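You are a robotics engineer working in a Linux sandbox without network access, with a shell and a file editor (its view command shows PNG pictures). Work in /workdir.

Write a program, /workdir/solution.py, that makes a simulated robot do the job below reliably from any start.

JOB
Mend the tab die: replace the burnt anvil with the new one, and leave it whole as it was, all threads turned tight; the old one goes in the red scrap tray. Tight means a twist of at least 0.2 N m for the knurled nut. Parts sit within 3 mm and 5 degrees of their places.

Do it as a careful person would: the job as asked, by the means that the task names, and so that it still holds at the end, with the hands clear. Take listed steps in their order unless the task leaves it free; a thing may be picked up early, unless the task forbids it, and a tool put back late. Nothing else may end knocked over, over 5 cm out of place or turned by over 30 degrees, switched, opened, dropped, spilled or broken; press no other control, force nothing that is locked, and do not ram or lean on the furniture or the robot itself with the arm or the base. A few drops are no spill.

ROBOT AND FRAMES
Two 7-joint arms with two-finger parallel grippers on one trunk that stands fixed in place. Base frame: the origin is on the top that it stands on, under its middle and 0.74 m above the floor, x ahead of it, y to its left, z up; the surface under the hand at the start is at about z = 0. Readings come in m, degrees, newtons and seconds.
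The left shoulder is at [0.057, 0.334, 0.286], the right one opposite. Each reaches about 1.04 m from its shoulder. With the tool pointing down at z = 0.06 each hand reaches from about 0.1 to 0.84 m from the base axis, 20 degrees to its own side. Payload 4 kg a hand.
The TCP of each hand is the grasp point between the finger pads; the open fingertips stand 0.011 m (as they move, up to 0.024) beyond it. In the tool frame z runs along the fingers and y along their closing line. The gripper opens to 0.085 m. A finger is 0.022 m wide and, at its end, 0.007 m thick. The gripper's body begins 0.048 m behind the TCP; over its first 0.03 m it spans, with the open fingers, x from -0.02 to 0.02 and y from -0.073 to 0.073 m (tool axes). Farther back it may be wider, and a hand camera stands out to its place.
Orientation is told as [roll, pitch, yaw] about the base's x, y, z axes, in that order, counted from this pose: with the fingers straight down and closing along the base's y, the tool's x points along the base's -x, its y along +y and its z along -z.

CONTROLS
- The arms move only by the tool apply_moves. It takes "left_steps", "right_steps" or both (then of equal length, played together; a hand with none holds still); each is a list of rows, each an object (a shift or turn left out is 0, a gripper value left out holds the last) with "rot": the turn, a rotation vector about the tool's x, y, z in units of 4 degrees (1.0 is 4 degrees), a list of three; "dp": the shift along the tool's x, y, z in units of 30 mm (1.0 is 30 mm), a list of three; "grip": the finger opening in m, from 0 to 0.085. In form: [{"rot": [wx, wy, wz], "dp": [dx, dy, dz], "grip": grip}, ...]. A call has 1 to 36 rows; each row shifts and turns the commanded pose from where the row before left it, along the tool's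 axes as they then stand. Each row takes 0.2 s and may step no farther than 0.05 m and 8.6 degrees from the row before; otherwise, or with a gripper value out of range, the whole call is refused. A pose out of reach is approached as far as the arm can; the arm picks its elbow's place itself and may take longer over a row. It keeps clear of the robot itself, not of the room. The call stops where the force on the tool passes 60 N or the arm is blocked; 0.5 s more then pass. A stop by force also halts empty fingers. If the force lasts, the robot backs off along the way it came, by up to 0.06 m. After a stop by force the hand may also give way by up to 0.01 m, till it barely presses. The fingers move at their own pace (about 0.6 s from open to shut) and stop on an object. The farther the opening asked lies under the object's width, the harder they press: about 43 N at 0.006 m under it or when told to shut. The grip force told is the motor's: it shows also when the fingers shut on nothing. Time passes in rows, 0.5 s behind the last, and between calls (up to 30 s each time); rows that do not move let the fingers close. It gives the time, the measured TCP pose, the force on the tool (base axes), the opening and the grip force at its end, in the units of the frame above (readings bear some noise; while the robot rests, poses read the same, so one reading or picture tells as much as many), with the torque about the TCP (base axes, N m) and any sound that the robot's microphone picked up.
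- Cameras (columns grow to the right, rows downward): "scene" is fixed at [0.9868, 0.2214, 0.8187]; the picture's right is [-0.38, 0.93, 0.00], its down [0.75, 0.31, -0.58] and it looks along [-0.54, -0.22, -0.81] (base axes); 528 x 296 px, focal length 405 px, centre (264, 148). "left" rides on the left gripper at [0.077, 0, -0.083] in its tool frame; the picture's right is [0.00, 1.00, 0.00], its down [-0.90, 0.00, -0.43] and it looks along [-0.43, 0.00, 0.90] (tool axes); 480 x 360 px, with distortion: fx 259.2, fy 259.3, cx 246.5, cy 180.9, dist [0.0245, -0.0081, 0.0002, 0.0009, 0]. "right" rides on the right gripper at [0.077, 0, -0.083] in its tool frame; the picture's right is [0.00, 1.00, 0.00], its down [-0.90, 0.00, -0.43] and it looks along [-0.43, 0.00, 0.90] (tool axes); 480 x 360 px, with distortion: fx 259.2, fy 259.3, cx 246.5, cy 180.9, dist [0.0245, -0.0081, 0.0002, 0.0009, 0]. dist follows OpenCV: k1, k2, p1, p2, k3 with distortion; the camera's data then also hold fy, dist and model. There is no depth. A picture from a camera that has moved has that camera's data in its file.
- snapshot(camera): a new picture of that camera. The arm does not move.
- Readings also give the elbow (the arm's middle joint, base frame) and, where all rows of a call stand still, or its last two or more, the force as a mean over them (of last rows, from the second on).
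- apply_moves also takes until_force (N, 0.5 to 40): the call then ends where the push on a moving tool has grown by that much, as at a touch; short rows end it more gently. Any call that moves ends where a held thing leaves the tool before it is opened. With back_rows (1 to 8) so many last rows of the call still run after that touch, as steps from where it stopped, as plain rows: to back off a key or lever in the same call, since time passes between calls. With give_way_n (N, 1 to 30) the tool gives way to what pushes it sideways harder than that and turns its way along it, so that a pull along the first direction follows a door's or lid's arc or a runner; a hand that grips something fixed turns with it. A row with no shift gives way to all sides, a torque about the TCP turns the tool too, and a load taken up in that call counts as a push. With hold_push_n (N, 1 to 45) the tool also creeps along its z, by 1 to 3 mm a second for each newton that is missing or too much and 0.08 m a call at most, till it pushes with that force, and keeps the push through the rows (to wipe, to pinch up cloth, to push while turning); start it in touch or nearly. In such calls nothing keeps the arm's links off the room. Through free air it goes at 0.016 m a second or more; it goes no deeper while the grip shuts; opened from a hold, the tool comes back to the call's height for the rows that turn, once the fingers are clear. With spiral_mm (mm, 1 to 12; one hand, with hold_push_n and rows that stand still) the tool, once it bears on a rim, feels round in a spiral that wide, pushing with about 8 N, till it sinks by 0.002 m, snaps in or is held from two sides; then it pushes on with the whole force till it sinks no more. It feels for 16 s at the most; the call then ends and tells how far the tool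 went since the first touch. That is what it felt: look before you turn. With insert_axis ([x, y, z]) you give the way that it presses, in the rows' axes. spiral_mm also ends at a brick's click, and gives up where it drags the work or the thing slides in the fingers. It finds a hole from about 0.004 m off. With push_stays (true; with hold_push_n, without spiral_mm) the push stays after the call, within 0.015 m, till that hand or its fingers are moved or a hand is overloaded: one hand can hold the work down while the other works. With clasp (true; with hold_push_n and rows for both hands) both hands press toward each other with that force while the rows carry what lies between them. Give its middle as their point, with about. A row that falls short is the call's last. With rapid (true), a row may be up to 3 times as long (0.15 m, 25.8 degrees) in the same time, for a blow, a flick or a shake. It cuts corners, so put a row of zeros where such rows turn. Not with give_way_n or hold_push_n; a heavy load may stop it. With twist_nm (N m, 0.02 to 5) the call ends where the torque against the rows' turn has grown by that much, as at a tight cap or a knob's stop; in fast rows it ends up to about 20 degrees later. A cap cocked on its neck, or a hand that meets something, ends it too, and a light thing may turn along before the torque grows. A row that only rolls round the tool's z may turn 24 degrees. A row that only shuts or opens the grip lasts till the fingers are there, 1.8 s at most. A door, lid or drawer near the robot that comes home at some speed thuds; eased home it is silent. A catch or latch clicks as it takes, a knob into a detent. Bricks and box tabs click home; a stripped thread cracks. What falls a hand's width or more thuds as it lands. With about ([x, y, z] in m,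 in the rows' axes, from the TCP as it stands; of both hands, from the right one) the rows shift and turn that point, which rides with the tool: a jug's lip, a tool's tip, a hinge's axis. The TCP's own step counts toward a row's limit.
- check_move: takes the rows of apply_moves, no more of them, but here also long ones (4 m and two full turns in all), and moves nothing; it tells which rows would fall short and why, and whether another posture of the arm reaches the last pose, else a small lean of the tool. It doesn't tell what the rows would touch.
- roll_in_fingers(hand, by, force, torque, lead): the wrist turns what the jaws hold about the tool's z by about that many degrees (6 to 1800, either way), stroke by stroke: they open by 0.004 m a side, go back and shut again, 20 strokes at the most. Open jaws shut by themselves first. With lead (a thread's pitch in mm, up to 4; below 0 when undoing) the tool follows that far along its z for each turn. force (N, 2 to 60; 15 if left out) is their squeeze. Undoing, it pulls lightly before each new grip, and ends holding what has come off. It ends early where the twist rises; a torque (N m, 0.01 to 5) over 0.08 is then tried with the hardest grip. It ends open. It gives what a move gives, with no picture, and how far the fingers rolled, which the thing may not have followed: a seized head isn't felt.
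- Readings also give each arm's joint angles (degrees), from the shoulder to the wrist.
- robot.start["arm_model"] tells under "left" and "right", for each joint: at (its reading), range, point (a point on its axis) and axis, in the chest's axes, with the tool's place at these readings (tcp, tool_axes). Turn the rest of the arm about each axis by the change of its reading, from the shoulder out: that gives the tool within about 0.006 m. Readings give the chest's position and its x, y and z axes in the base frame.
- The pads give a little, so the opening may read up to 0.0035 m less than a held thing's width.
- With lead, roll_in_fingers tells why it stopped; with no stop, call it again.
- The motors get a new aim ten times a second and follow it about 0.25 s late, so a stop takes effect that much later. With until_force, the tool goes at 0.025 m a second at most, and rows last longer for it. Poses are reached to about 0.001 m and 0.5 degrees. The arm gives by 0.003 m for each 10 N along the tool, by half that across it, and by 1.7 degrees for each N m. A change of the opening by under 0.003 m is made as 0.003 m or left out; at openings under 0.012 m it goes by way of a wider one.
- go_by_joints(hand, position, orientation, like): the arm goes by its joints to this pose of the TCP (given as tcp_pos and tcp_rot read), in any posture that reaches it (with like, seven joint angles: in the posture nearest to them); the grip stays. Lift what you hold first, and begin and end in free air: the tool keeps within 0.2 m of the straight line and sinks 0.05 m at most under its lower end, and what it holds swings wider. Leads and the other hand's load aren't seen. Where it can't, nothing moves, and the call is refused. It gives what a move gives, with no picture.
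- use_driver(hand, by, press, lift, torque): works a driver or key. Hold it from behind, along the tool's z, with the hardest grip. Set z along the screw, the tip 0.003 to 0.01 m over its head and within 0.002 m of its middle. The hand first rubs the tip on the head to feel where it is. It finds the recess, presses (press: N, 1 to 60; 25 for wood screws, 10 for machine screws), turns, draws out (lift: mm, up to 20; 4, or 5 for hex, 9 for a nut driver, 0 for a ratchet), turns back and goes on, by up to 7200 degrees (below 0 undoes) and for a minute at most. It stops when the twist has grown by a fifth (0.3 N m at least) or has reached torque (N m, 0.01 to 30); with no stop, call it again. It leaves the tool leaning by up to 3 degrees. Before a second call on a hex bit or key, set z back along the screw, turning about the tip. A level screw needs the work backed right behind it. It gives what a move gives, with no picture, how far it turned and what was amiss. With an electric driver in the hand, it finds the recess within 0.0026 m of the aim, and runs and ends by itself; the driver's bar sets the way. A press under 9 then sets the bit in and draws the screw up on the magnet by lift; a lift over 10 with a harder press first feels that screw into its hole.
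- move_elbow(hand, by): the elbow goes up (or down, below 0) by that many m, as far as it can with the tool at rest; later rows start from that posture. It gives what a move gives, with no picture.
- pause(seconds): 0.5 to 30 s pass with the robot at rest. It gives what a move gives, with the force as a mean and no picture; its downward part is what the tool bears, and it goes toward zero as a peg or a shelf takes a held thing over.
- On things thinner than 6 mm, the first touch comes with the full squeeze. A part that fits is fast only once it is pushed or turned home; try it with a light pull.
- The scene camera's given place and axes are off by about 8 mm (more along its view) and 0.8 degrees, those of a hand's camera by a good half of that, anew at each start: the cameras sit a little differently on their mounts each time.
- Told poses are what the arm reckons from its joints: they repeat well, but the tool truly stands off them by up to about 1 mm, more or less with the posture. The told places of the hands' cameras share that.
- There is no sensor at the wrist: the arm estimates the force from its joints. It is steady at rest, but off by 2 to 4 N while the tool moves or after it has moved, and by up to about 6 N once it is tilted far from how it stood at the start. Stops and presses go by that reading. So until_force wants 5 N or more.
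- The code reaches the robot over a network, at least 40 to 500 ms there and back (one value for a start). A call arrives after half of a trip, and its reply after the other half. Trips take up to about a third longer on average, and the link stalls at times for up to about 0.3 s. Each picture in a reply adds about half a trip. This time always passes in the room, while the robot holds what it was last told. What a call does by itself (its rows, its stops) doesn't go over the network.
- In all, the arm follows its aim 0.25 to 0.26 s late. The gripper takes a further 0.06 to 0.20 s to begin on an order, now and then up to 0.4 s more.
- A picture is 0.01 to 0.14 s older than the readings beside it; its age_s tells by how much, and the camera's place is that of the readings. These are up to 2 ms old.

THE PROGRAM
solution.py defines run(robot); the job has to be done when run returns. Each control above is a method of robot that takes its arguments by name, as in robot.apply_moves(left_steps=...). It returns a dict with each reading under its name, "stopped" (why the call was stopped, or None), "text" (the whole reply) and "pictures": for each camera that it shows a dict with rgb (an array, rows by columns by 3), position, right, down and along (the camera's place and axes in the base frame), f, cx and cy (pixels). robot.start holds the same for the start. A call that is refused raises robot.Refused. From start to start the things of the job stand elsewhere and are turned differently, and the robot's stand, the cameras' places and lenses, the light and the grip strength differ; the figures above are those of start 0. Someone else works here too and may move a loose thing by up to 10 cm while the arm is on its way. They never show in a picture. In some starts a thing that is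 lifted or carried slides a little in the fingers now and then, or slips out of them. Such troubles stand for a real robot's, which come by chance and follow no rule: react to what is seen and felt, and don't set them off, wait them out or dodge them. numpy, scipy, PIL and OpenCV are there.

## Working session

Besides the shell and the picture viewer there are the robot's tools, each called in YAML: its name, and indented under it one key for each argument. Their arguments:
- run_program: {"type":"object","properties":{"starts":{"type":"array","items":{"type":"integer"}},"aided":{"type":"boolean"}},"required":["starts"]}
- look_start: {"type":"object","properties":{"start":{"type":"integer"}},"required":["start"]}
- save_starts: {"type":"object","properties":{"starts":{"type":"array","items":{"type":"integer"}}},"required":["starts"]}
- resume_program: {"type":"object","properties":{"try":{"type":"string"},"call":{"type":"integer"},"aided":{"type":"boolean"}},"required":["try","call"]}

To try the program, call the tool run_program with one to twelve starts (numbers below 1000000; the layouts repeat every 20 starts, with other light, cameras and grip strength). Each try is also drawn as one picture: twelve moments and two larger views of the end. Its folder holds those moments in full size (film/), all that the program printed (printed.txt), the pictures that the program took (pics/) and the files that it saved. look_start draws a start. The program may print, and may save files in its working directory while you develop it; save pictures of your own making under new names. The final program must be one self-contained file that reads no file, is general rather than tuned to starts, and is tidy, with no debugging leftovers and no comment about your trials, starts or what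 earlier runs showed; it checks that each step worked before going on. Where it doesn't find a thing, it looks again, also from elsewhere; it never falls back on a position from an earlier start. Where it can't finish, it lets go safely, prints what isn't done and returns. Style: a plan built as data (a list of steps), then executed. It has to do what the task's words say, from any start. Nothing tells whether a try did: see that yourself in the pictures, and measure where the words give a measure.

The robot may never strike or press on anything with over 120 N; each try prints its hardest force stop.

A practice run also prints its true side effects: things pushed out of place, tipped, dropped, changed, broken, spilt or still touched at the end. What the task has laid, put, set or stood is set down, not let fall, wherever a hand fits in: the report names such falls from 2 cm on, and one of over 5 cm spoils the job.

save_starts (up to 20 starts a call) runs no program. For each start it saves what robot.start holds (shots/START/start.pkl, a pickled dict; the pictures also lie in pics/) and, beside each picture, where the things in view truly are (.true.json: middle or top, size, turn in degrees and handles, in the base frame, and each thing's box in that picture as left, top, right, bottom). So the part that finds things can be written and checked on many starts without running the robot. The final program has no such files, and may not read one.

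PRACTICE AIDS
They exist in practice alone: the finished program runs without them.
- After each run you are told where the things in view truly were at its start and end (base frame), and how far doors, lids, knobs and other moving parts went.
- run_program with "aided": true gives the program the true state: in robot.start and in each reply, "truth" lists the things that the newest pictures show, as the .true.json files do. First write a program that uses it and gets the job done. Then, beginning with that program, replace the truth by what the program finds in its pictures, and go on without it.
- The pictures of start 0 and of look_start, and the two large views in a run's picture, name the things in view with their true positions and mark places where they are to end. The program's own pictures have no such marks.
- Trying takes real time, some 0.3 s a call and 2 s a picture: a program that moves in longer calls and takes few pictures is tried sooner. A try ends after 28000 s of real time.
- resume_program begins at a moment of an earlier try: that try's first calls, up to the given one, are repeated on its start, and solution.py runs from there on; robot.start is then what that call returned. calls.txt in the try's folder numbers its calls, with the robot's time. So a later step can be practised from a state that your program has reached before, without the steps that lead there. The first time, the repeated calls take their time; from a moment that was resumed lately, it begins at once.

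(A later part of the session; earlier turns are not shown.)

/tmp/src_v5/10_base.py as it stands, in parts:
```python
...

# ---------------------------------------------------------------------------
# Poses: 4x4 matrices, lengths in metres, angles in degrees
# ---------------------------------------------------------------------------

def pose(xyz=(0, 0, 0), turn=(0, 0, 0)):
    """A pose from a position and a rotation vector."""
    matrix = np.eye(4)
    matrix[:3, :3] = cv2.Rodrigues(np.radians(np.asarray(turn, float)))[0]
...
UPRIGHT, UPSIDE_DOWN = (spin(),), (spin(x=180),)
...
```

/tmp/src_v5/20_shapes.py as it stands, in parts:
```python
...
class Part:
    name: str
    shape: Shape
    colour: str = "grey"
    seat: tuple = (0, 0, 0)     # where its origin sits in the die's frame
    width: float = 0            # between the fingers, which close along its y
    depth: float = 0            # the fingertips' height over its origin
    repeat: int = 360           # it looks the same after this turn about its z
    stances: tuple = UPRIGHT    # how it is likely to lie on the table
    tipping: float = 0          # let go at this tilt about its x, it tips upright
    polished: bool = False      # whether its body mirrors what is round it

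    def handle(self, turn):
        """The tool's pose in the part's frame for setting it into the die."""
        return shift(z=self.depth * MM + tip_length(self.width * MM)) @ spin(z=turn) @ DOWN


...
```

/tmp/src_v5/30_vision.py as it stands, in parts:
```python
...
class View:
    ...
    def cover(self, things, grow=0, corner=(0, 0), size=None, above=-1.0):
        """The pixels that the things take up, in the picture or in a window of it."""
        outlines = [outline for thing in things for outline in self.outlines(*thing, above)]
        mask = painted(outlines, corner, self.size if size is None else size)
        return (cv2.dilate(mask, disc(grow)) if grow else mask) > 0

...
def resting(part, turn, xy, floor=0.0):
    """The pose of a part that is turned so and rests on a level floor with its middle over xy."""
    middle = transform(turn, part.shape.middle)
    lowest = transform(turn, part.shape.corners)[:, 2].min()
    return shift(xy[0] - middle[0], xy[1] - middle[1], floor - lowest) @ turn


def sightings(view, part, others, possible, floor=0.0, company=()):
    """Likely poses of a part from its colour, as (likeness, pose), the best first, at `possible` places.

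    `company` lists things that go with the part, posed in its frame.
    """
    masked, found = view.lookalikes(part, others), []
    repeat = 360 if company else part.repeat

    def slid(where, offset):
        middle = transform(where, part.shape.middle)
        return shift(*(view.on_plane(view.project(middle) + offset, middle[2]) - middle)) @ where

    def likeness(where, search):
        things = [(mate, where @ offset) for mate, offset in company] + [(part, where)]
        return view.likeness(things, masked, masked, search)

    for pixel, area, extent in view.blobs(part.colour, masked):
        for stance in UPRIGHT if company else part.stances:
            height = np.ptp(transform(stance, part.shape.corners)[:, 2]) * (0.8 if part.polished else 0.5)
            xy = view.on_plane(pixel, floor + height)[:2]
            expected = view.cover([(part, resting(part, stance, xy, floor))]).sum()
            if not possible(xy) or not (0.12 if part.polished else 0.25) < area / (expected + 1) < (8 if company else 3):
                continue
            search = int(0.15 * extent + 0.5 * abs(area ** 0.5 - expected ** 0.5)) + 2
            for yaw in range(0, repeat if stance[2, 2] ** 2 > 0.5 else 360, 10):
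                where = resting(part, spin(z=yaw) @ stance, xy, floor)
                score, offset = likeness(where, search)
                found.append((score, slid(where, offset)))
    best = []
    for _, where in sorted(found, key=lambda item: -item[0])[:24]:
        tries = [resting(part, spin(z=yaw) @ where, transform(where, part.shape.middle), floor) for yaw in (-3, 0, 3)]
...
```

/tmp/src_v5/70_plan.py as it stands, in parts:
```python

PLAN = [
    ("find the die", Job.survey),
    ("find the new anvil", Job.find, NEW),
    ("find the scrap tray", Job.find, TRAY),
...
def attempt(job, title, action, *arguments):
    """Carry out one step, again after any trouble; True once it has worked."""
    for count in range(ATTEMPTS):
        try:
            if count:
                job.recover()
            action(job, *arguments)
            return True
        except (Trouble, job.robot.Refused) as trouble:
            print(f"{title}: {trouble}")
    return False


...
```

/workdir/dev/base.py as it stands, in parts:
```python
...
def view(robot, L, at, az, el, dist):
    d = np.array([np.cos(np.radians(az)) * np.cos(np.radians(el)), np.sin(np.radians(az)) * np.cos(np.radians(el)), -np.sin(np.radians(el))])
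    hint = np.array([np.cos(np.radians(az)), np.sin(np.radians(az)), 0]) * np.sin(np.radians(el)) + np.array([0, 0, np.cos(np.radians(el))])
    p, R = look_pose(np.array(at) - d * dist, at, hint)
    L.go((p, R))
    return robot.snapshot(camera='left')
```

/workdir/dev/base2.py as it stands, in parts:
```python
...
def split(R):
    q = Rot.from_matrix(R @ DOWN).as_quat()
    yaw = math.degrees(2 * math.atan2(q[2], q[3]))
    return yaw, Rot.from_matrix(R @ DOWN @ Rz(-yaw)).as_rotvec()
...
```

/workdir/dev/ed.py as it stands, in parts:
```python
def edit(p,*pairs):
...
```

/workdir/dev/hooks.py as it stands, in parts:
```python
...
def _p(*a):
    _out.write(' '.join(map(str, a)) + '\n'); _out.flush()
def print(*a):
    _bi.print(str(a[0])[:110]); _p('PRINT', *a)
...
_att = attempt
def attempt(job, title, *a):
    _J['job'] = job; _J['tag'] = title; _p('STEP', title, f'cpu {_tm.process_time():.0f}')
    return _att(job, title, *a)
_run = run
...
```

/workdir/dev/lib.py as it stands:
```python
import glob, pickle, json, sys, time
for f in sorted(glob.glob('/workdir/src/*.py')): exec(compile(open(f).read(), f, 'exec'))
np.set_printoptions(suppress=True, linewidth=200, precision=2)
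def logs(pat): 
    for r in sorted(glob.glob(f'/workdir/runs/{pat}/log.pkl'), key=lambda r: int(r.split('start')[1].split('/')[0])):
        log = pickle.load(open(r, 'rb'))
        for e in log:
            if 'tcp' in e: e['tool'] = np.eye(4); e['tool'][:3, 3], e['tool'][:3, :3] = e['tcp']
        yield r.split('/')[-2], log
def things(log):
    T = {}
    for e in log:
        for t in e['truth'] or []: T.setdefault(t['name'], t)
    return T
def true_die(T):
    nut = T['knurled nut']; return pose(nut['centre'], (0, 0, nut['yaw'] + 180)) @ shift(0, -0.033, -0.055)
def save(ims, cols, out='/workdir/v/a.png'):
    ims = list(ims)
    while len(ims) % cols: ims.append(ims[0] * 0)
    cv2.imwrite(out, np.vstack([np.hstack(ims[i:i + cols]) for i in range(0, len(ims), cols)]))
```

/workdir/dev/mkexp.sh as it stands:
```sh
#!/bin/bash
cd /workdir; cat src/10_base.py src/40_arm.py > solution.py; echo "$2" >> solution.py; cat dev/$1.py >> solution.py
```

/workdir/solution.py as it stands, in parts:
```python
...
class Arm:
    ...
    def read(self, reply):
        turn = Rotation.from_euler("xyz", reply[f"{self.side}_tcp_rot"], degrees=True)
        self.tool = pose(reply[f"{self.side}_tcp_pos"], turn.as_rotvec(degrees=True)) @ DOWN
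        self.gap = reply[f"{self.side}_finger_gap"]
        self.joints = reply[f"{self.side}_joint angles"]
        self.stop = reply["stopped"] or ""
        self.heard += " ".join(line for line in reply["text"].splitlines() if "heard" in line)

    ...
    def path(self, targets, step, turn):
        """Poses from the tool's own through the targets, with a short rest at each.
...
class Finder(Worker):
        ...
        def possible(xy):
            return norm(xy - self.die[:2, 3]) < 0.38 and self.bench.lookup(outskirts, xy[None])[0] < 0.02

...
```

View /workdir/runs/031_start1048/film.png

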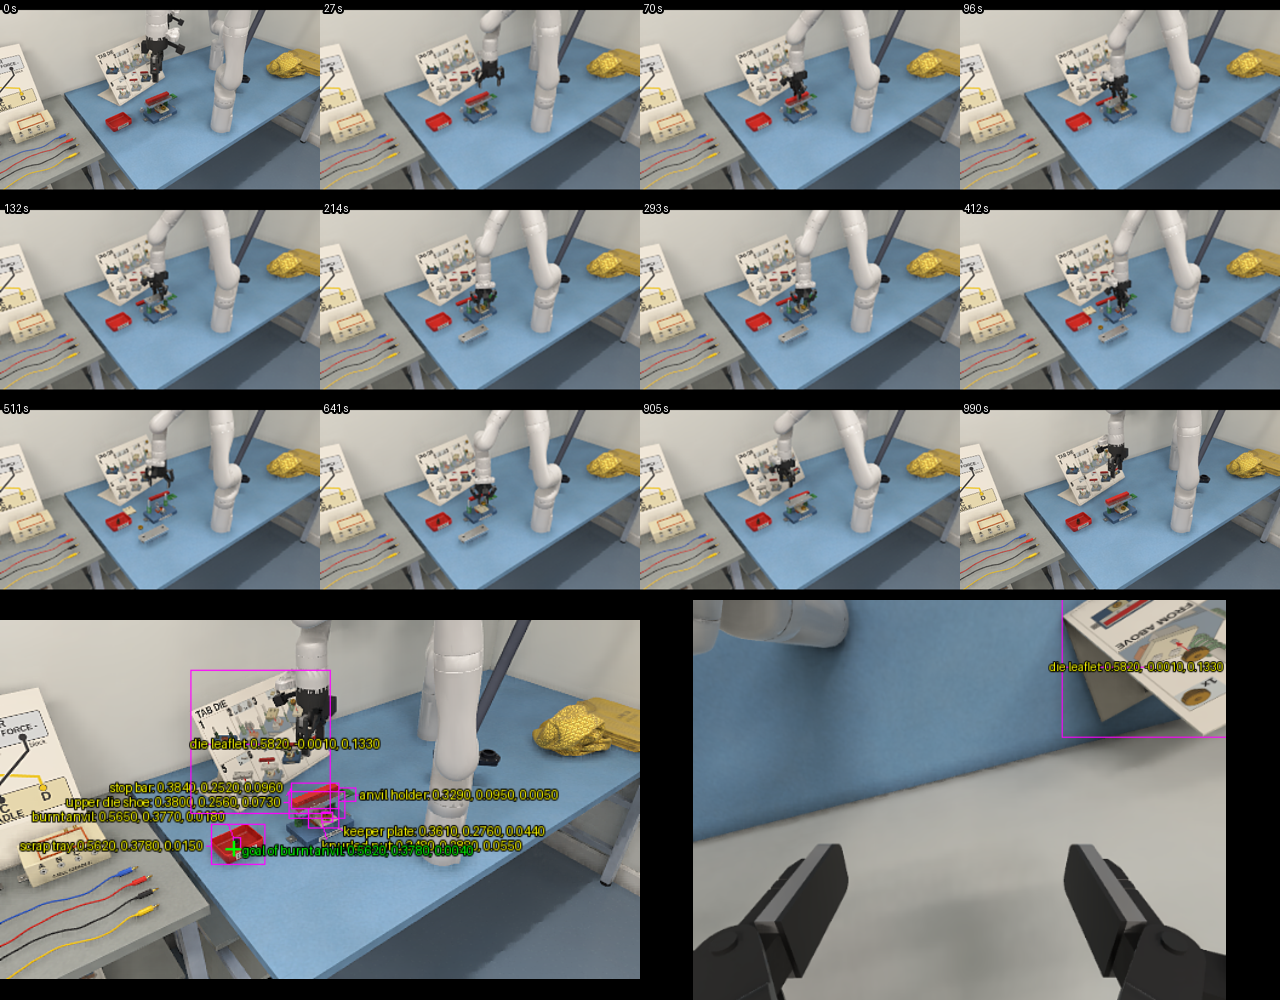

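```bash
cd /workdir && cat dev/pics.py; grep -n "STEP\|PRINT" runs/031_start1042/out.txt; cat dev/around.sh
```

```text
exec(open('/workdir/dev/lib.py').read())
# pics.py cols scale run:i,i  -> whole pictures with believed things outlined
P = {p.name: p for p in (BASE, POSTS, BAR, SHOE, NUT, KEEPER, NEW, BURNT, SOUND, TRAY)}
cols, sc = int(sys.argv[1]), float(sys.argv[2]); ims = []
for a in sys.argv[3:]:
    run, idx = a.split(':'); log = next(logs(run))[1]
    for i in map(int, idx.split(',')):
        e = log[i]; v = View(e['pic'], e['gap'], e['mount'], e['tint']); im = e['pic']['rgb'][..., ::-1].copy()
        th = [(P[n], w) for n, w in e['places'].items() if P[n] not in (BASE, POSTS)]
        if e['held']: th.append((P[e['held'][0]], v.tool @ inverse(e['held'][1])))
        for p, w in th:
            for o in v.outlines(p, w): cv2.polylines(im, [cv2.convexHull(np.clip(o, -3000, 3000).astype(np.int32))], True, (0, 255, 0), 1)
        im = cv2.resize(im[::-1, ::-1].copy(), None, fx=sc, fy=sc, interpolation=cv2.INTER_AREA)
        cv2.putText(im, f"{run[4:]} {i % len(log)}", (5, 15), 0, 0.5, (0, 255, 255), 1); ims.append(im)
save(ims, cols)
1:STEP find the die cpu 0
20:STEP find the new anvil cpu 3
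54:STEP find the scrap tray cpu 14
65:STEP take off the stop bar cpu 16
88:STEP take off the upper shoe cpu 17
111:STEP undo the knurled nut cpu 19
153:STEP take off the keeper plate cpu 20
176:STEP tell the burnt anvil from the sound one cpu 21
179:STEP put the burnt anvil in the scrap tray cpu 21
210:STEP set the new anvil in its pocket cpu 23
241:STEP see that the sound anvil is still in its pocket cpu 25
245:STEP put back the keeper plate cpu 26
276:STEP turn the knurled nut tight cpu 29
329:STEP put back the upper shoe cpu 32
336:PRINT put back the upper shoe: the upper shoe is no longer where it was
375:STEP press the stop bar home cpu 46
407:STEP see that the burnt anvil is still in the tray cpu 49
411:STEP take the hand clear cpu 49
414:PRINT The die is mended.
#!/bin/bash
# around.sh RUN 'text' before after [nth]
f=/workdir/runs/$1/out.txt; n=$(grep -n -- "$2" $f | sed -n "${5:-1}p" | cut -d: -f1)
sed -n "$((n-$3)),$((n+$4))p" $f | awk '/judge/{s=$0; sub(/.* n=[0-9] /,"",s); s+=0; if(!j||s>b){b=s;l=$0}; j++; next} {if(j)print l" ("j")"; j=0; print} END{if(j)print l" ("j")"}' | sed -e 's/stopped in row [0-9]* (left hand): the force on the tool changed.*/TOUCH/' -e 's/left hand out of reach, approached as far as the arm can/OOR/' -e 's/  */ /g' -e 's/apply //' -e 's/gap 0/0/' | cut -c1-${W:-180}
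```

```bash
cd /workdir && ls -lt v | head -40; ls dev
```

```text
total 6180
-rw-r--r-- 1 agent agent  440726 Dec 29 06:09 a.png
-rw-r--r-- 1 agent agent  972648 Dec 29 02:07 b.png
-rw-r--r-- 1 agent agent 2436800 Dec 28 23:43 scenes1.png
-rw-r--r-- 1 agent agent 2471988 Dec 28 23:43 scenes0.png
G.json
around.sh
base.py
base2.py
calib.pkl
cases.py
crop.py
d1.py
drops.py
dv.pkl
ed.py
exp1.py
exp2.py
fit1.py
geo.py
hooks.py
lib.py
mkexp.sh
mont.py
ms.py
part.py
pics.py
r1.py
resume.py
showlog.py
slides.py
st.sh
t1.py
t10.py
t2.py
t3.py
t4.py
t5.py
t6.py
t7.py
t8.py
t9.py
track.py
util.py
```

```bash
cd /workdir && dev/around.sh 031_start1042 'no longer where' 8 25
```

```text
 judge knurled nut xyzXYZ n=3 0.79 moved 0.3 35.0 (1)
STEP put back the upper shoe cpu 32
 #216 [366.4 456.8 139.5] [ 0.3 -0.4 -134.5] F [ 1.2 -1.3 0. ] 0.0853 J 18 -8 42 -14 
 #217 picture 55
 judge upper shoe xyZ n=1 0.92 moved 0.2 0.0 (1)
 #218 [366.8 457.6 50.5] [ -0.3 0.1 -134.4] F [-0.9 0. 0.2] 0.0645 J 30 -14 24 -8 
 #219 picture 56
 judge upper shoe xyZ n=1 -0.40 moved 1.1 0.7 (1)
PRINT put back the upper shoe: the upper shoe is no longer where it was
 #220 [366.8 457.6 50.6] [ -0.3 0.1 -134.4] F [-0.8 0. 0.2] 0.0772 J 30 -14 24 -8 
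 #221 [367.3 456.8 81.1] [ -0.3 0.1 -134.4] F [ 0.9 -0.3 -0.7] 0.0772 J 26 -12 30 -11 
 #222 [366. 457.3 139.4] [ -0.3 0.1 -134.4] F [ 1.2 -0.5 0.3] 0.0853 J 18 -8 41 -15 
 #223 picture 57
 #224 [366. 457.2 139. ] [ 0.3 0.4 136.3] F [ 0.6 -1.2 0.5] 0.0853 J 18 1 41 65 
 #225 picture 58
 #226 [366. 457.6 139.5] [ 0.3 0.3 -73.8] F [-0.9 -0.8 0. ] 0.0853 J 19 -15 42 -66 
 #227 picture 59
 judge upper shoe xyZ n=3 0.92 moved 0.4 0.6 (3)
 #228 [422.1 462.8 52. ] [ 0.1 0. -133.8] F [-1.7 -0.1 -0.7] 0.0645 J 34 -12 30 -14 
 #229 picture 60
 judge upper shoe xyZ n=1 0.90 moved 0.1 0.0 (1)
 #230 [422.4 462.9 51.3] [ 0.1 0.1 -133.8] F [-1.4 -0.3 -0.9] 0.0645 J 34 -12 29 -14 
 #231 {'until_force': 10} [421.6 463.6 34. ] [ 0.2 -0.3 -133.5] F [-0.9 0.7 0.7] 0.0645 J 36 -13 27 -13 
 FEEL left 0.0
 #232 [421.1 463.3 34.3] [ 0.1 -0.3 -133.5] F [-1.4 0.6 1. ] 0.0481 J 36 -13 27 -13 
 #233 [421.4 464.5 54.3] [ 0. -0.3 -133.5] F [-0.6 -1.9 -4.3] 0.0481 J 34 -12 31 -14 
 #234 [450.1 327.8 153.1] [ 0. -0.3 -134.5] F [-0.3 0.1 -4.3] 0.0481 J 22 -6 48 -39 
 #235 picture 61
 GRASP upper shoe slide [-0. -0. 0.3] [ 0. -0. 0.] 
 #236 [450.9 327.5 153.2] [ -0.1 -0.3 -135. ] F [-0.7 0.3 -3.5] 0.0481 J 22 -6 48 -39 
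 #237 {'until_force': 10} [450.7 327.2 94.5] [ 0.1 -0.1 -134.9] F [-0.8 -0.6 -4. ] 0.0481 J 29 -8 37 -37 TOUCH
 FEEL left 0.0
```

```bash
cd /workdir && ls runs | head -40; ls runs/001*/pics 2>/dev/null | head; ls pics | head
```

```text
002_start0
003_start0
004_start0
005_start0
006_start0
006_start6
007_start6
008_start6
009_start6
010_start6
011_start6
012_start6
013_start2
013_start4
014_start0
014_start1
014_start10
014_start12
014_start13
014_start17
014_start18
014_start19
014_start3
014_start5
014_start8
014_start9
015_start3
016_start3
016_start4
016_start8
017_start0
017_start1
017_start10
017_start11
017_start12
017_start2
017_start3
017_start4
017_start5
017_start6
```

```bash
cd /workdir && for r in 002_start0 003_start0; do ls runs/$r/pics | grep png | tr '\n' ' '; echo; done; python - <<'E'
import cv2,glob,numpy as np
fs=sorted(glob.glob('runs/002_start0/pics/*.png'))
ims=[cv2.resize(cv2.imread(f),(320,240)) for f in fs[:20]]
while len(ims)%5: ims.append(ims[0]*0)
cv2.imwrite('v/a.png',np.vstack([np.hstack(ims[i:i+5]) for i in range(0,len(ims),5)]))
E
```

```text
000_left.png 000_right.png 000_scene.png 
000_left.png 000_right.png 000_scene.png 005_right.png 007_right.png 010_right.png 012_right.png 014_right.png 017_right.png 019_right.png 
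```

View /workdir/v/a.png

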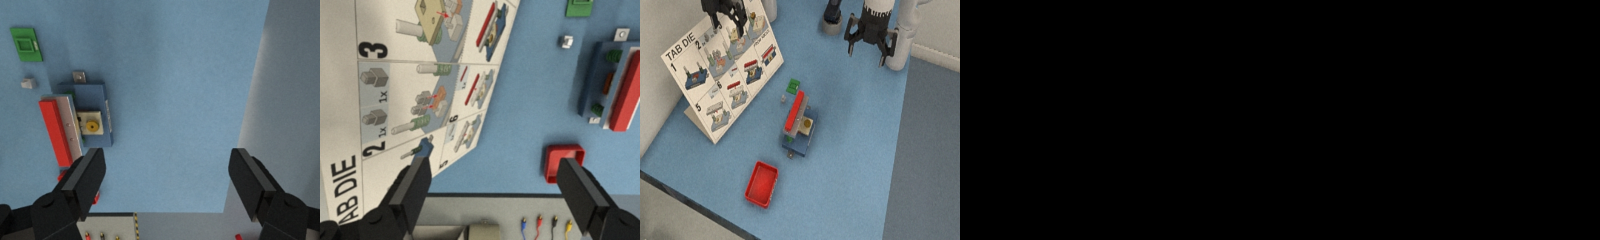

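```bash
cd /workdir && python - <<'E'
import cv2,glob,numpy as np
fs=sorted(glob.glob('runs/003_start0/pics/*_right.png'))[1:7]
ims=[cv2.imread(f) for f in fs]
cv2.imwrite('v/a.png',np.vstack([np.hstack(ims[i:i+3]) for i in range(0,len(ims),3)]))
E
```

```text
(no output)
```

View /workdir/v/a.png

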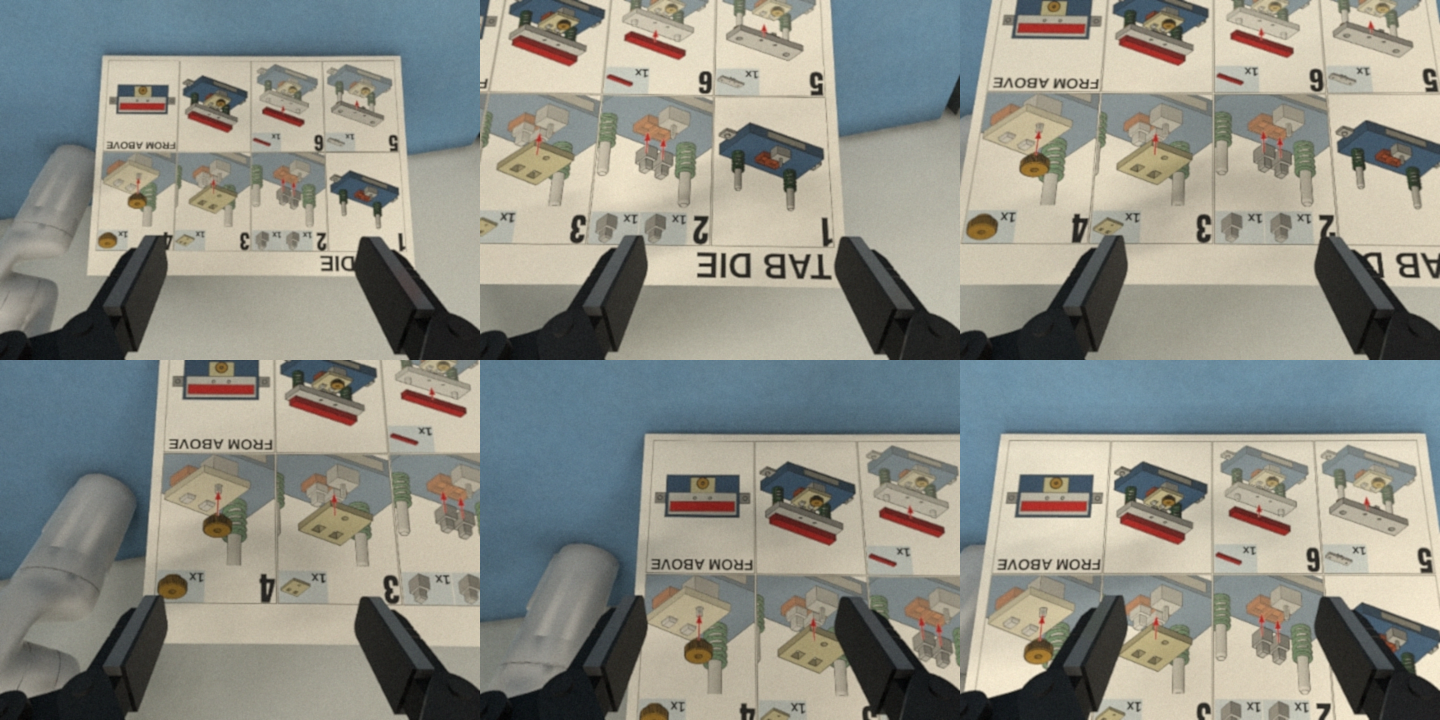

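```bash
cd /workdir && python - <<'E'
import sys; sys.path.insert(0,'dev')
from ed import edit
s=open('src/10_base.py').read()
if not s.startswith('"""'):
    open('src/10_base.py','w').write('''"""Mend the tab die: take it apart, swap the burnt anvil for the new one, and rebuild it.

One hand does the work. Its camera finds each part by matching the part's shape to the
pictures, and each step is checked by sight or feel. The list of steps is PLAN, at the end.
"""

'''+s)
edit('src/30_vision.py',
 ('''            expected = view.cover([(part, resting(part, stance, xy, floor))]).sum()
            if not possible(xy) or not (0.12 if part.polished else 0.25) < area / (expected + 1) < (8 if company else 3):
''','''            expected = view.cover([(part, resting(part, stance, xy, floor))]).sum()
            if not possible(xy) or not least < area / (expected + 1) < most:
'''),
 ('''    repeat = 360 if company else part.repeat
''','''    repeat = 360 if company else part.repeat
    least, most = 0.12 if part.polished else 0.25, 8 if company else 3
'''))
edit('src/20_shapes.py',
 (('''    seat: tuple = (0, 0, 0) ''','''
    def handle('''),'''    seat: tuple = (0, 0, 0)     # where its origin sits in the die's frame
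    width: float = 0            # between the fingers, which close along its y
    depth: float = 0            # the fingertips' height over its origin
    repeat: int = 360           # it looks the same after this turn about its z
    stances: tuple = UPRIGHT    # how it is likely to lie on the table
    tipping: float = 0          # let go at this tilt about its x, it tips upright
    polished: bool = False      # whether its body mirrors what is round it
'''))
edit('src/70_plan.py',
 ('''

PLAN = [''','''

# ---------------------------------------------------------------------------
# The plan
# ---------------------------------------------------------------------------

PLAN = ['''),
 ('''    """Carry out one step, again after any trouble; True once it has worked."""''',
  '''    """Carry out one step, again after trouble of any kind; True once it has worked."""'''),
 ('''        except (Trouble, job.robot.Refused) as trouble:''','''        except Exception as trouble:'''))
edit('dev/hooks.py',
 ('''    return _att(job, title, *a)''','''    def act(*b):
        try: return a[0](*b)
        except (Trouble, job.robot.Refused): raise
        except Exception as e: _p(_tb.format_exc()); _bi.print('CRASH', repr(e)[:150]); raise
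    return _att(job, title, act, *a[1:])'''))
E
./build.sh; python - <<'E'
import ast,re,collections
src=open('/workdir/solution.py').read(); t=ast.parse(src)
names=collections.Counter(re.findall(r'[A-Za-z_]\w*',src))
for n in ast.walk(t):
    if isinstance(n,(ast.FunctionDef,ast.ClassDef)) and names[n.name]<2: print('unused def',n.name)
    if isinstance(n,ast.Name) and isinstance(n.ctx,ast.Store) and names[n.id]<2: print('unused var',n.id)
    if isinstance(n,ast.Attribute) and isinstance(n.ctx,ast.Store) and names[n.attr]<2: print('unused attr',n.attr)
    if isinstance(n,ast.FunctionDef):
        used={m.id for m in ast.walk(n) if isinstance(m,ast.Name) and isinstance(m.ctx,ast.Load)}
        for a in n.args.args:
            if a.arg not in used and a.arg!='self': print('unused arg',n.name,a.arg)
        for m in ast.walk(n):
            if isinstance(m,ast.Name) and isinstance(m.ctx,ast.Store) and m.id not in used and m.id!='_': print('unused local',n.name,m.id)
print([i+1 for i,l in enumerate(src.split('\n')) if len(l)>120])
E
./build.sh hooks
```

```text
1723 solution.py
unused def run
[]
1788 solution.py
```

run_program:
  starts: [1060,1061,1063,1064,1066,1070,1072,1074,1075,1077,1078,1079]

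```text
start 1060: the program ran to its end; ended at 1102 s after 356 calls; force stops 0; side effects: none; picture: runs/032_start1060/film.png
truly, at the start (base frame, m): anvil middle [0.511, 0.025, 0.038], turned -180.0 degrees; new anvil middle [0.423, -0.079, 0.014], turned -96.0 degrees; keeper plate middle [0.5, 0.041, 0.044], turned -180.0 degrees; upper die shoe middle [0.5, 0.013, 0.073], turned -180.0 degrees; knurled nut middle [0.5, 0.058, 0.055], turned -180.0 degrees; stop bar middle [0.5, 0.007, 0.096], turned 180.0 degrees; burnt anvil middle [0.489, 0.025, 0.038], turned -180.0 degrees; red scrap tray top [0.715, -0.03, 0.004], turned -177.0 degrees; die leaflet middle [0.441, -0.297, 0.133], turned 165.0 degrees; anvil holder middle [0.35, -0.065, 0.005], turned 180.0 degrees; scrap tray middle [0.715, -0.03, 0.015], turned -177.0 degrees
truly, at the end (base frame, m): keeper plate middle [0.501, 0.04, 0.044], turned 0.0 degrees; upper die shoe middle [0.5, 0.013, 0.073], turned -180.0 degrees; knurled nut middle [0.5, 0.058, 0.055], turned -76.0 degrees; stop bar middle [0.5, 0.007, 0.096], turned 180.0 degrees; burnt anvil middle [0.716, -0.034, 0.018], turned 150.0 degrees; red scrap tray top [0.715, -0.03, 0.004], turned -177.0 degrees; anvil holder middle [0.35, -0.065, 0.005], turned 180.0 degrees; scrap tray middle [0.715, -0.03, 0.015], turned -177.0 degrees; die leaflet middle [0.441, -0.297, 0.133], turned 165.0 degrees
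take off the keeper plate: the keeper plate slipped out of the fingers
take off the keeper plate: the keeper plate slipped out of the fingers
turn the knurled nut tight: the knurled nut slipped out of the fingers
put back the upper shoe: the upper shoe is no longer where it was
The die is mended.

start 1061: the program ran to its end; ended at 819 s after 262 calls; force stops 0; side effects: none; picture: runs/032_start1061/film.png
truly, at the start (base frame, m): new anvil middle [0.587, 0.003, 0.014], turned 86.0 degrees; keeper plate middle [0.5, 0.091, 0.044], turned -180.0 degrees; upper die shoe middle [0.5, 0.063, 0.073], turned -180.0 degrees; knurled nut middle [0.5, 0.108, 0.055], turned -180.0 degrees; stop bar middle [0.5, 0.057, 0.096], turned 180.0 degrees; red scrap tray top [0.715, 0.02, 0.004], turned -177.0 degrees; die leaflet middle [0.592, -0.294, 0.133], turned 179.0 degrees; anvil holder middle [0.35, -0.015, 0.005], turned 180.0 degrees; scrap tray middle [0.715, 0.02, 0.015], turned -177.0 degrees
truly, at the end (base frame, m): keeper plate middle [0.501, 0.091, 0.044], turned -180.0 degrees; upper die shoe middle [0.5, 0.063, 0.073], turned 180.0 degrees; knurled nut middle [0.5, 0.108, 0.055], turned -61.0 degrees; stop bar middle [0.5, 0.057, 0.096], turned -180.0 degrees; burnt anvil middle [0.716, 0.02, 0.018], turned 155.0 degrees; red scrap tray top [0.715, 0.02, 0.004], turned -177.0 degrees; anvil holder middle [0.35, -0.015, 0.005], turned 180.0 degrees; scrap tray middle [0.715, 0.02, 0.015], turned -177.0 degrees; die leaflet middle [0.592, -0.294, 0.133], turned 179.0 degrees
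The die is mended.

start 1063: the program ran to its end; ended at 772 s after 260 calls; force stops 0; side effects: none; picture: runs/032_start1063/film.png
truly, at the start (base frame, m): anvil middle [0.561, 0.075, 0.038], turned -180.0 degrees; new anvil middle [0.474, -0.117, 0.014], turned 171.0 degrees; keeper plate middle [0.55, 0.091, 0.044], turned -180.0 degrees; upper die shoe middle [0.55, 0.063, 0.073], turned -180.0 degrees; knurled nut middle [0.55, 0.108, 0.055], turned -180.0 degrees; stop bar middle [0.55, 0.057, 0.096], turned 180.0 degrees; burnt anvil middle [0.539, 0.075, 0.038], turned -180.0 degrees; red scrap tray top [0.765, 0.02, 0.004], turned -177.0 degrees; die leaflet middle [0.524, -0.276, 0.133], turned 174.0 degrees; anvil holder middle [0.4, -0.015, 0.005], turned 180.0 degrees
truly, at the end (base frame, m): keeper plate middle [0.549, 0.09, 0.044], turned 180.0 degrees; upper die shoe middle [0.55, 0.063, 0.073], turned -180.0 degrees; knurled nut middle [0.55, 0.108, 0.055], turned -75.0 degrees; stop bar middle [0.55, 0.057, 0.096], turned 180.0 degrees; burnt anvil middle [0.767, 0.019, 0.018], turned 156.0 degrees; red scrap tray top [0.765, 0.02, 0.004], turned -177.0 degrees; anvil holder middle [0.4, -0.015, 0.005], turned 180.0 degrees; scrap tray middle [0.765, 0.02, 0.015], turned -177.0 degrees; die leaflet middle [0.524, -0.276, 0.133], turned 174.0 degrees
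The die is mended.

start 1064: the program ran to its end; ended at 870 s after 276 calls; force stops 0; side effects: none; picture: runs/032_start1064/film.png
truly, at the start (base frame, m): new anvil middle [0.42, -0.092, 0.007], turned 163.0 degrees; keeper plate middle [0.5, 0.041, 0.044], turned -180.0 degrees; upper die shoe middle [0.5, 0.013, 0.073], turned -180.0 degrees; knurled nut middle [0.5, 0.058, 0.055], turned -180.0 degrees; stop bar middle [0.5, 0.007, 0.096], turned 180.0 degrees; red scrap tray top [0.715, -0.03, 0.004], turned -177.0 degrees; die leaflet middle [0.51, -0.277, 0.133], turned 179.0 degrees; anvil holder middle [0.467, -0.128, 0.005], turned 168.0 degrees
truly, at the end (base frame, m): keeper plate middle [0.5, 0.04, 0.044], turned -179.0 degrees; upper die shoe middle [0.5, 0.013, 0.073], turned 180.0 degrees; knurled nut middle [0.5, 0.058, 0.055], turned -54.0 degrees; stop bar middle [0.5, 0.007, 0.096], turned -180.0 degrees; burnt anvil middle [0.706, -0.026, 0.018], turned 116.0 degrees; red scrap tray top [0.715, -0.03, 0.004], turned -177.0 degrees; anvil holder middle [0.467, -0.128, 0.005], turned 168.0 degrees; scrap tray middle [0.715, -0.03, 0.015], turned -177.0 degrees; die leaflet middle [0.51, -0.277, 0.133], turned 179.0 degrees
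The die is mended.

start 1066: the program ran to its end; ended at 833 s after 260 calls; force stops 0; side effects: none; picture: runs/032_start1066/film.png
truly, at the start (base frame, m): anvil middle [0.511, 0.025, 0.038], turned -180.0 degrees; new anvil middle [0.503, -0.114, 0.014], turned 77.0 degrees; keeper plate middle [0.5, 0.041, 0.044], turned -180.0 degrees; upper die shoe middle [0.5, 0.013, 0.073], turned -180.0 degrees; knurled nut middle [0.5, 0.058, 0.055], turned -180.0 degrees; stop bar middle [0.5, 0.007, 0.096], turned 180.0 degrees; burnt anvil middle [0.489, 0.025, 0.038], turned -180.0 degrees; red scrap tray top [0.715, -0.03, 0.004], turned -177.0 degrees; die leaflet middle [0.54, -0.299, 0.133], turned 174.0 degrees; anvil holder middle [0.35, -0.065, 0.005], turned 180.0 degrees; scrap tray middle [0.715, -0.03, 0.015], turned -177.0 degrees
truly, at the end (base frame, m): keeper plate middle [0.5, 0.04, 0.044], turned 180.0 degrees; upper die shoe middle [0.5, 0.013, 0.073], turned 180.0 degrees; knurled nut middle [0.5, 0.058, 0.055], turned -60.0 degrees; stop bar middle [0.5, 0.007, 0.096], turned -180.0 degrees; burnt anvil middle [0.707, -0.025, 0.018], turned 116.0 degrees; red scrap tray top [0.715, -0.03, 0.004], turned -177.0 degrees; anvil holder middle [0.35, -0.065, 0.005], turned 180.0 degrees; scrap tray middle [0.715, -0.03, 0.015], turned -177.0 degrees; die leaflet middle [0.54, -0.299, 0.133], turned 174.0 degrees
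The die is mended.

start 1070: the program ran to its end; ended at 869 s after 293 calls; force stops 1, the hardest at 60 N; side effects: none; picture: runs/032_start1070/film.png
truly, at the start (base frame, m): anvil middle [0.611, 0.025, 0.038], turned -180.0 degrees; new anvil middle [0.713, 0.061, 0.01], turned -27.0 degrees; keeper plate middle [0.6, 0.041, 0.044], turned -180.0 degrees; upper die shoe middle [0.6, 0.013, 0.073], turned -180.0 degrees; knurled nut middle [0.6, 0.058, 0.055], turned -180.0 degrees; stop bar middle [0.6, 0.007, 0.096], turned 180.0 degrees; burnt anvil middle [0.589, 0.025, 0.038], turned -180.0 degrees; red scrap tray top [0.815, -0.03, 0.004], turned -177.0 degrees; die leaflet middle [0.506, -0.271, 0.133], turned 177.0 degrees; anvil holder middle [0.45, -0.065, 0.005], turned 180.0 degrees
truly, at the end (base frame, m): keeper plate middle [0.6, 0.04, 0.044], turned 179.0 degrees; upper die shoe middle [0.6, 0.013, 0.073], turned 180.0 degrees; knurled nut middle [0.6, 0.058, 0.055], turned -76.0 degrees; stop bar middle [0.6, 0.007, 0.096], turned 180.0 degrees; burnt anvil middle [0.821, -0.031, 0.018], turned 122.0 degrees; red scrap tray top [0.815, -0.03, 0.004], turned -177.0 degrees; anvil holder middle [0.45, -0.065, 0.005], turned 180.0 degrees; scrap tray middle [0.815, -0.03, 0.015], turned -177.0 degrees; die leaflet middle [0.506, -0.271, 0.133], turned 177.0 degrees
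The die is mended.

start 1072: the program ran to its end; ended at 868 s after 275 calls; force stops 0; side effects: none; picture: runs/032_start1072/film.png
truly, at the start (base frame, m): new anvil middle [0.413, -0.051, 0.014], turned -46.0 degrees; keeper plate middle [0.5, 0.041, 0.044], turned -180.0 degrees; upper die shoe middle [0.5, 0.013, 0.073], turned -180.0 degrees; knurled nut middle [0.5, 0.058, 0.055], turned -180.0 degrees; stop bar middle [0.5, 0.007, 0.096], turned 180.0 degrees; red scrap tray top [0.537, -0.079, 0.004], turned -170.0 degrees; die leaflet middle [0.407, -0.267, 0.133], turned -176.0 degrees; anvil holder middle [0.35, -0.065, 0.005], turned 180.0 degrees; scrap tray middle [0.537, -0.079, 0.015], turned -170.0 degrees
truly, at the end (base frame, m): keeper plate middle [0.5, 0.04, 0.044], turned 180.0 degrees; upper die shoe middle [0.5, 0.013, 0.073], turned -180.0 degrees; knurled nut middle [0.5, 0.058, 0.055], turned -72.0 degrees; stop bar middle [0.5, 0.007, 0.096], turned 180.0 degrees; burnt anvil middle [0.535, -0.08, 0.018], turned 139.0 degrees; red scrap tray top [0.537, -0.079, 0.004], turned -170.0 degrees; scrap tray middle [0.537, -0.079, 0.015], turned -170.0 degrees; anvil holder middle [0.35, -0.065, 0.005], turned 180.0 degrees; die leaflet middle [0.407, -0.267, 0.133], turned -176.0 degrees
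The die is mended.

start 1074: the program ran to its end; ended at 883 s after 291 calls; force stops 0; side effects: none; picture: runs/032_start1074/film.png
truly, at the start (base frame, m): anvil middle [0.561, 0.025, 0.038], turned -180.0 degrees; new anvil middle [0.43, 0.149, 0.014], turned -94.0 degrees; keeper plate middle [0.55, 0.041, 0.044], turned -180.0 degrees; upper die shoe middle [0.55, 0.013, 0.073], turned -180.0 degrees; knurled nut middle [0.55, 0.058, 0.055], turned -180.0 degrees; stop bar middle [0.55, 0.007, 0.096], turned 180.0 degrees; burnt anvil middle [0.539, 0.025, 0.038], turned -180.0 degrees; red scrap tray top [0.765, -0.03, 0.004], turned -177.0 degrees; die leaflet middle [0.638, -0.211, 0.133], turned -179.0 degrees; anvil holder middle [0.4, -0.065, 0.005], turned 180.0 degrees; scrap tray middle [0.765, -0.03, 0.015], turned -177.0 degrees
truly, at the end (base frame, m): keeper plate middle [0.551, 0.04, 0.044], turned -180.0 degrees; upper die shoe middle [0.55, 0.013, 0.073], turned -180.0 degrees; knurled nut middle [0.55, 0.058, 0.055], turned -78.0 degrees; stop bar middle [0.55, 0.007, 0.096], turned 180.0 degrees; burnt anvil middle [0.768, -0.032, 0.018], turned -173.0 degrees; red scrap tray top [0.765, -0.03, 0.004], turned -177.0 degrees; die leaflet middle [0.638, -0.211, 0.133], turned -179.0 degrees; anvil holder middle [0.4, -0.065, 0.005], turned 180.0 degrees; scrap tray middle [0.765, -0.03, 0.015], turned -177.0 degrees
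press the stop bar home: the stop bar is no longer where it was
The die is mended.

start 1075: the program ran to its end; ended at 862 s after 261 calls; force stops 0; side effects: none; picture: runs/032_start1075/film.png
truly, at the start (base frame, m): new anvil middle [0.573, -0.071, 0.014], turned -10.0 degrees; keeper plate middle [0.6, 0.041, 0.044], turned -180.0 degrees; upper die shoe middle [0.6, 0.013, 0.073], turned -180.0 degrees; knurled nut middle [0.6, 0.058, 0.055], turned -180.0 degrees; stop bar middle [0.6, 0.007, 0.096], turned 180.0 degrees; red scrap tray top [0.815, -0.03, 0.004], turned -177.0 degrees; anvil holder middle [0.45, -0.065, 0.005], turned 180.0 degrees; die leaflet middle [0.613, -0.325, 0.133], turned -178.0 degrees
truly, at the end (base frame, m): keeper plate middle [0.601, 0.04, 0.044], turned -180.0 degrees; upper die shoe middle [0.6, 0.013, 0.073], turned -180.0 degrees; knurled nut middle [0.6, 0.058, 0.055], turned -49.0 degrees; stop bar middle [0.6, 0.007, 0.096], turned 180.0 degrees; burnt anvil middle [0.818, -0.03, 0.018], turned 122.0 degrees; red scrap tray top [0.815, -0.03, 0.004], turned -177.0 degrees; anvil holder middle [0.45, -0.065, 0.005], turned 180.0 degrees; scrap tray middle [0.815, -0.03, 0.015], turned -177.0 degrees; die leaflet middle [0.613, -0.325, 0.133], turned -178.0 degrees
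The die is mended.

start 1077: the program ran to its end; ended at 889 s after 291 calls; force stops 0; side effects: none; picture: runs/032_start1077/film.png
truly, at the start (base frame, m): anvil middle [0.511, 0.025, 0.038], turned -180.0 degrees; new anvil middle [0.428, -0.167, 0.014], turned -157.0 degrees; keeper plate middle [0.5, 0.041, 0.044], turned -180.0 degrees; upper die shoe middle [0.5, 0.013, 0.073], turned -180.0 degrees; knurled nut middle [0.5, 0.058, 0.055], turned -180.0 degrees; stop bar middle [0.5, 0.007, 0.096], turned 180.0 degrees; burnt anvil middle [0.489, 0.025, 0.038], turned -180.0 degrees; red scrap tray top [0.501, 0.134, 0.004], turned 165.0 degrees; scrap tray middle [0.501, 0.134, 0.015], turned 165.0 degrees; anvil holder middle [0.35, -0.065, 0.005], turned 180.0 degrees; die leaflet middle [0.531, -0.347, 0.133], turned 179.0 degrees
truly, at the end (base frame, m): keeper plate middle [0.501, 0.04, 0.044], turned -180.0 degrees; upper die shoe middle [0.5, 0.013, 0.073], turned 180.0 degrees; knurled nut middle [0.5, 0.058, 0.055], turned -73.0 degrees; stop bar middle [0.5, 0.007, 0.096], turned 180.0 degrees; burnt anvil middle [0.499, 0.133, 0.018], turned 155.0 degrees; red scrap tray top [0.501, 0.134, 0.004], turned 165.0 degrees; scrap tray middle [0.501, 0.134, 0.015], turned 165.0 degrees; anvil holder middle [0.35, -0.065, 0.005], turned 180.0 degrees; die leaflet middle [0.531, -0.347, 0.133], turned 179.0 degrees
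put back the keeper plate: the keeper plate slipped out of the fingers
press the stop bar home: the stop bar is no longer where it was
The die is mended.

start 1078: the program ran to its end; ended at 829 s after 276 calls; force stops 0; side effects: none; picture: runs/032_start1078/film.png
truly, at the start (base frame, m): anvil middle [0.561, 0.075, 0.038], turned -180.0 degrees; new anvil middle [0.598, -0.016, 0.014], turned 39.0 degrees; keeper plate middle [0.55, 0.091, 0.044], turned -180.0 degrees; upper die shoe middle [0.55, 0.063, 0.073], turned -180.0 degrees; knurled nut middle [0.55, 0.108, 0.055], turned -180.0 degrees; stop bar middle [0.55, 0.057, 0.096], turned 180.0 degrees; burnt anvil middle [0.539, 0.075, 0.038], turned -180.0 degrees; red scrap tray top [0.765, 0.02, 0.004], turned -177.0 degrees; die leaflet middle [0.448, -0.24, 0.133], turned 177.0 degrees; anvil holder middle [0.4, -0.015, 0.005], turned 180.0 degrees
truly, at the end (base frame, m): keeper plate middle [0.551, 0.09, 0.044], turned -179.0 degrees; upper die shoe middle [0.55, 0.063, 0.073], turned -180.0 degrees; knurled nut middle [0.55, 0.108, 0.055], turned -64.0 degrees; stop bar middle [0.55, 0.057, 0.096], turned -180.0 degrees; burnt anvil middle [0.768, 0.018, 0.018], turned 156.0 degrees; red scrap tray top [0.765, 0.02, 0.004], turned -177.0 degrees; anvil holder middle [0.4, -0.015, 0.005], turned 180.0 degrees; scrap tray middle [0.765, 0.02, 0.015], turned -177.0 degrees; die leaflet middle [0.448, -0.24, 0.133], turned 177.0 degrees
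turn the knurled nut tight: the knurled nut is no longer where it was
The die is mended.

start 1079: the program ran to its end; ended at 797 s after 260 calls; force stops 0; side effects: none; picture: runs/032_start1079/film.png
truly, at the start (base frame, m): new anvil middle [0.464, 0.024, 0.014], turned -138.0 degrees; keeper plate middle [0.6, 0.041, 0.044], turned -180.0 degrees; upper die shoe middle [0.6, 0.013, 0.073], turned -180.0 degrees; knurled nut middle [0.6, 0.058, 0.055], turned -180.0 degrees; stop bar middle [0.6, 0.007, 0.096], turned 180.0 degrees; red scrap tray top [0.604, 0.151, 0.004], turned -40.0 degrees; anvil holder middle [0.45, -0.065, 0.005], turned 180.0 degrees; die leaflet middle [0.682, -0.266, 0.133], turned 170.0 degrees; scrap tray middle [0.604, 0.151, 0.015], turned -40.0 degrees
truly, at the end (base frame, m): keeper plate middle [0.601, 0.041, 0.044], turned 180.0 degrees; upper die shoe middle [0.6, 0.013, 0.073], turned 180.0 degrees; knurled nut middle [0.6, 0.058, 0.055], turned -85.0 degrees; stop bar middle [0.6, 0.007, 0.096], turned -180.0 degrees; burnt anvil middle [0.604, 0.151, 0.018], turned 162.0 degrees; red scrap tray top [0.604, 0.151, 0.004], turned -40.0 degrees; scrap tray middle [0.604, 0.151, 0.015], turned -40.0 degrees; anvil holder middle [0.45, -0.065, 0.005], turned 180.0 degrees; die leaflet middle [0.682, -0.266, 0.133], turned 170.0 degrees
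The die is mended.
```

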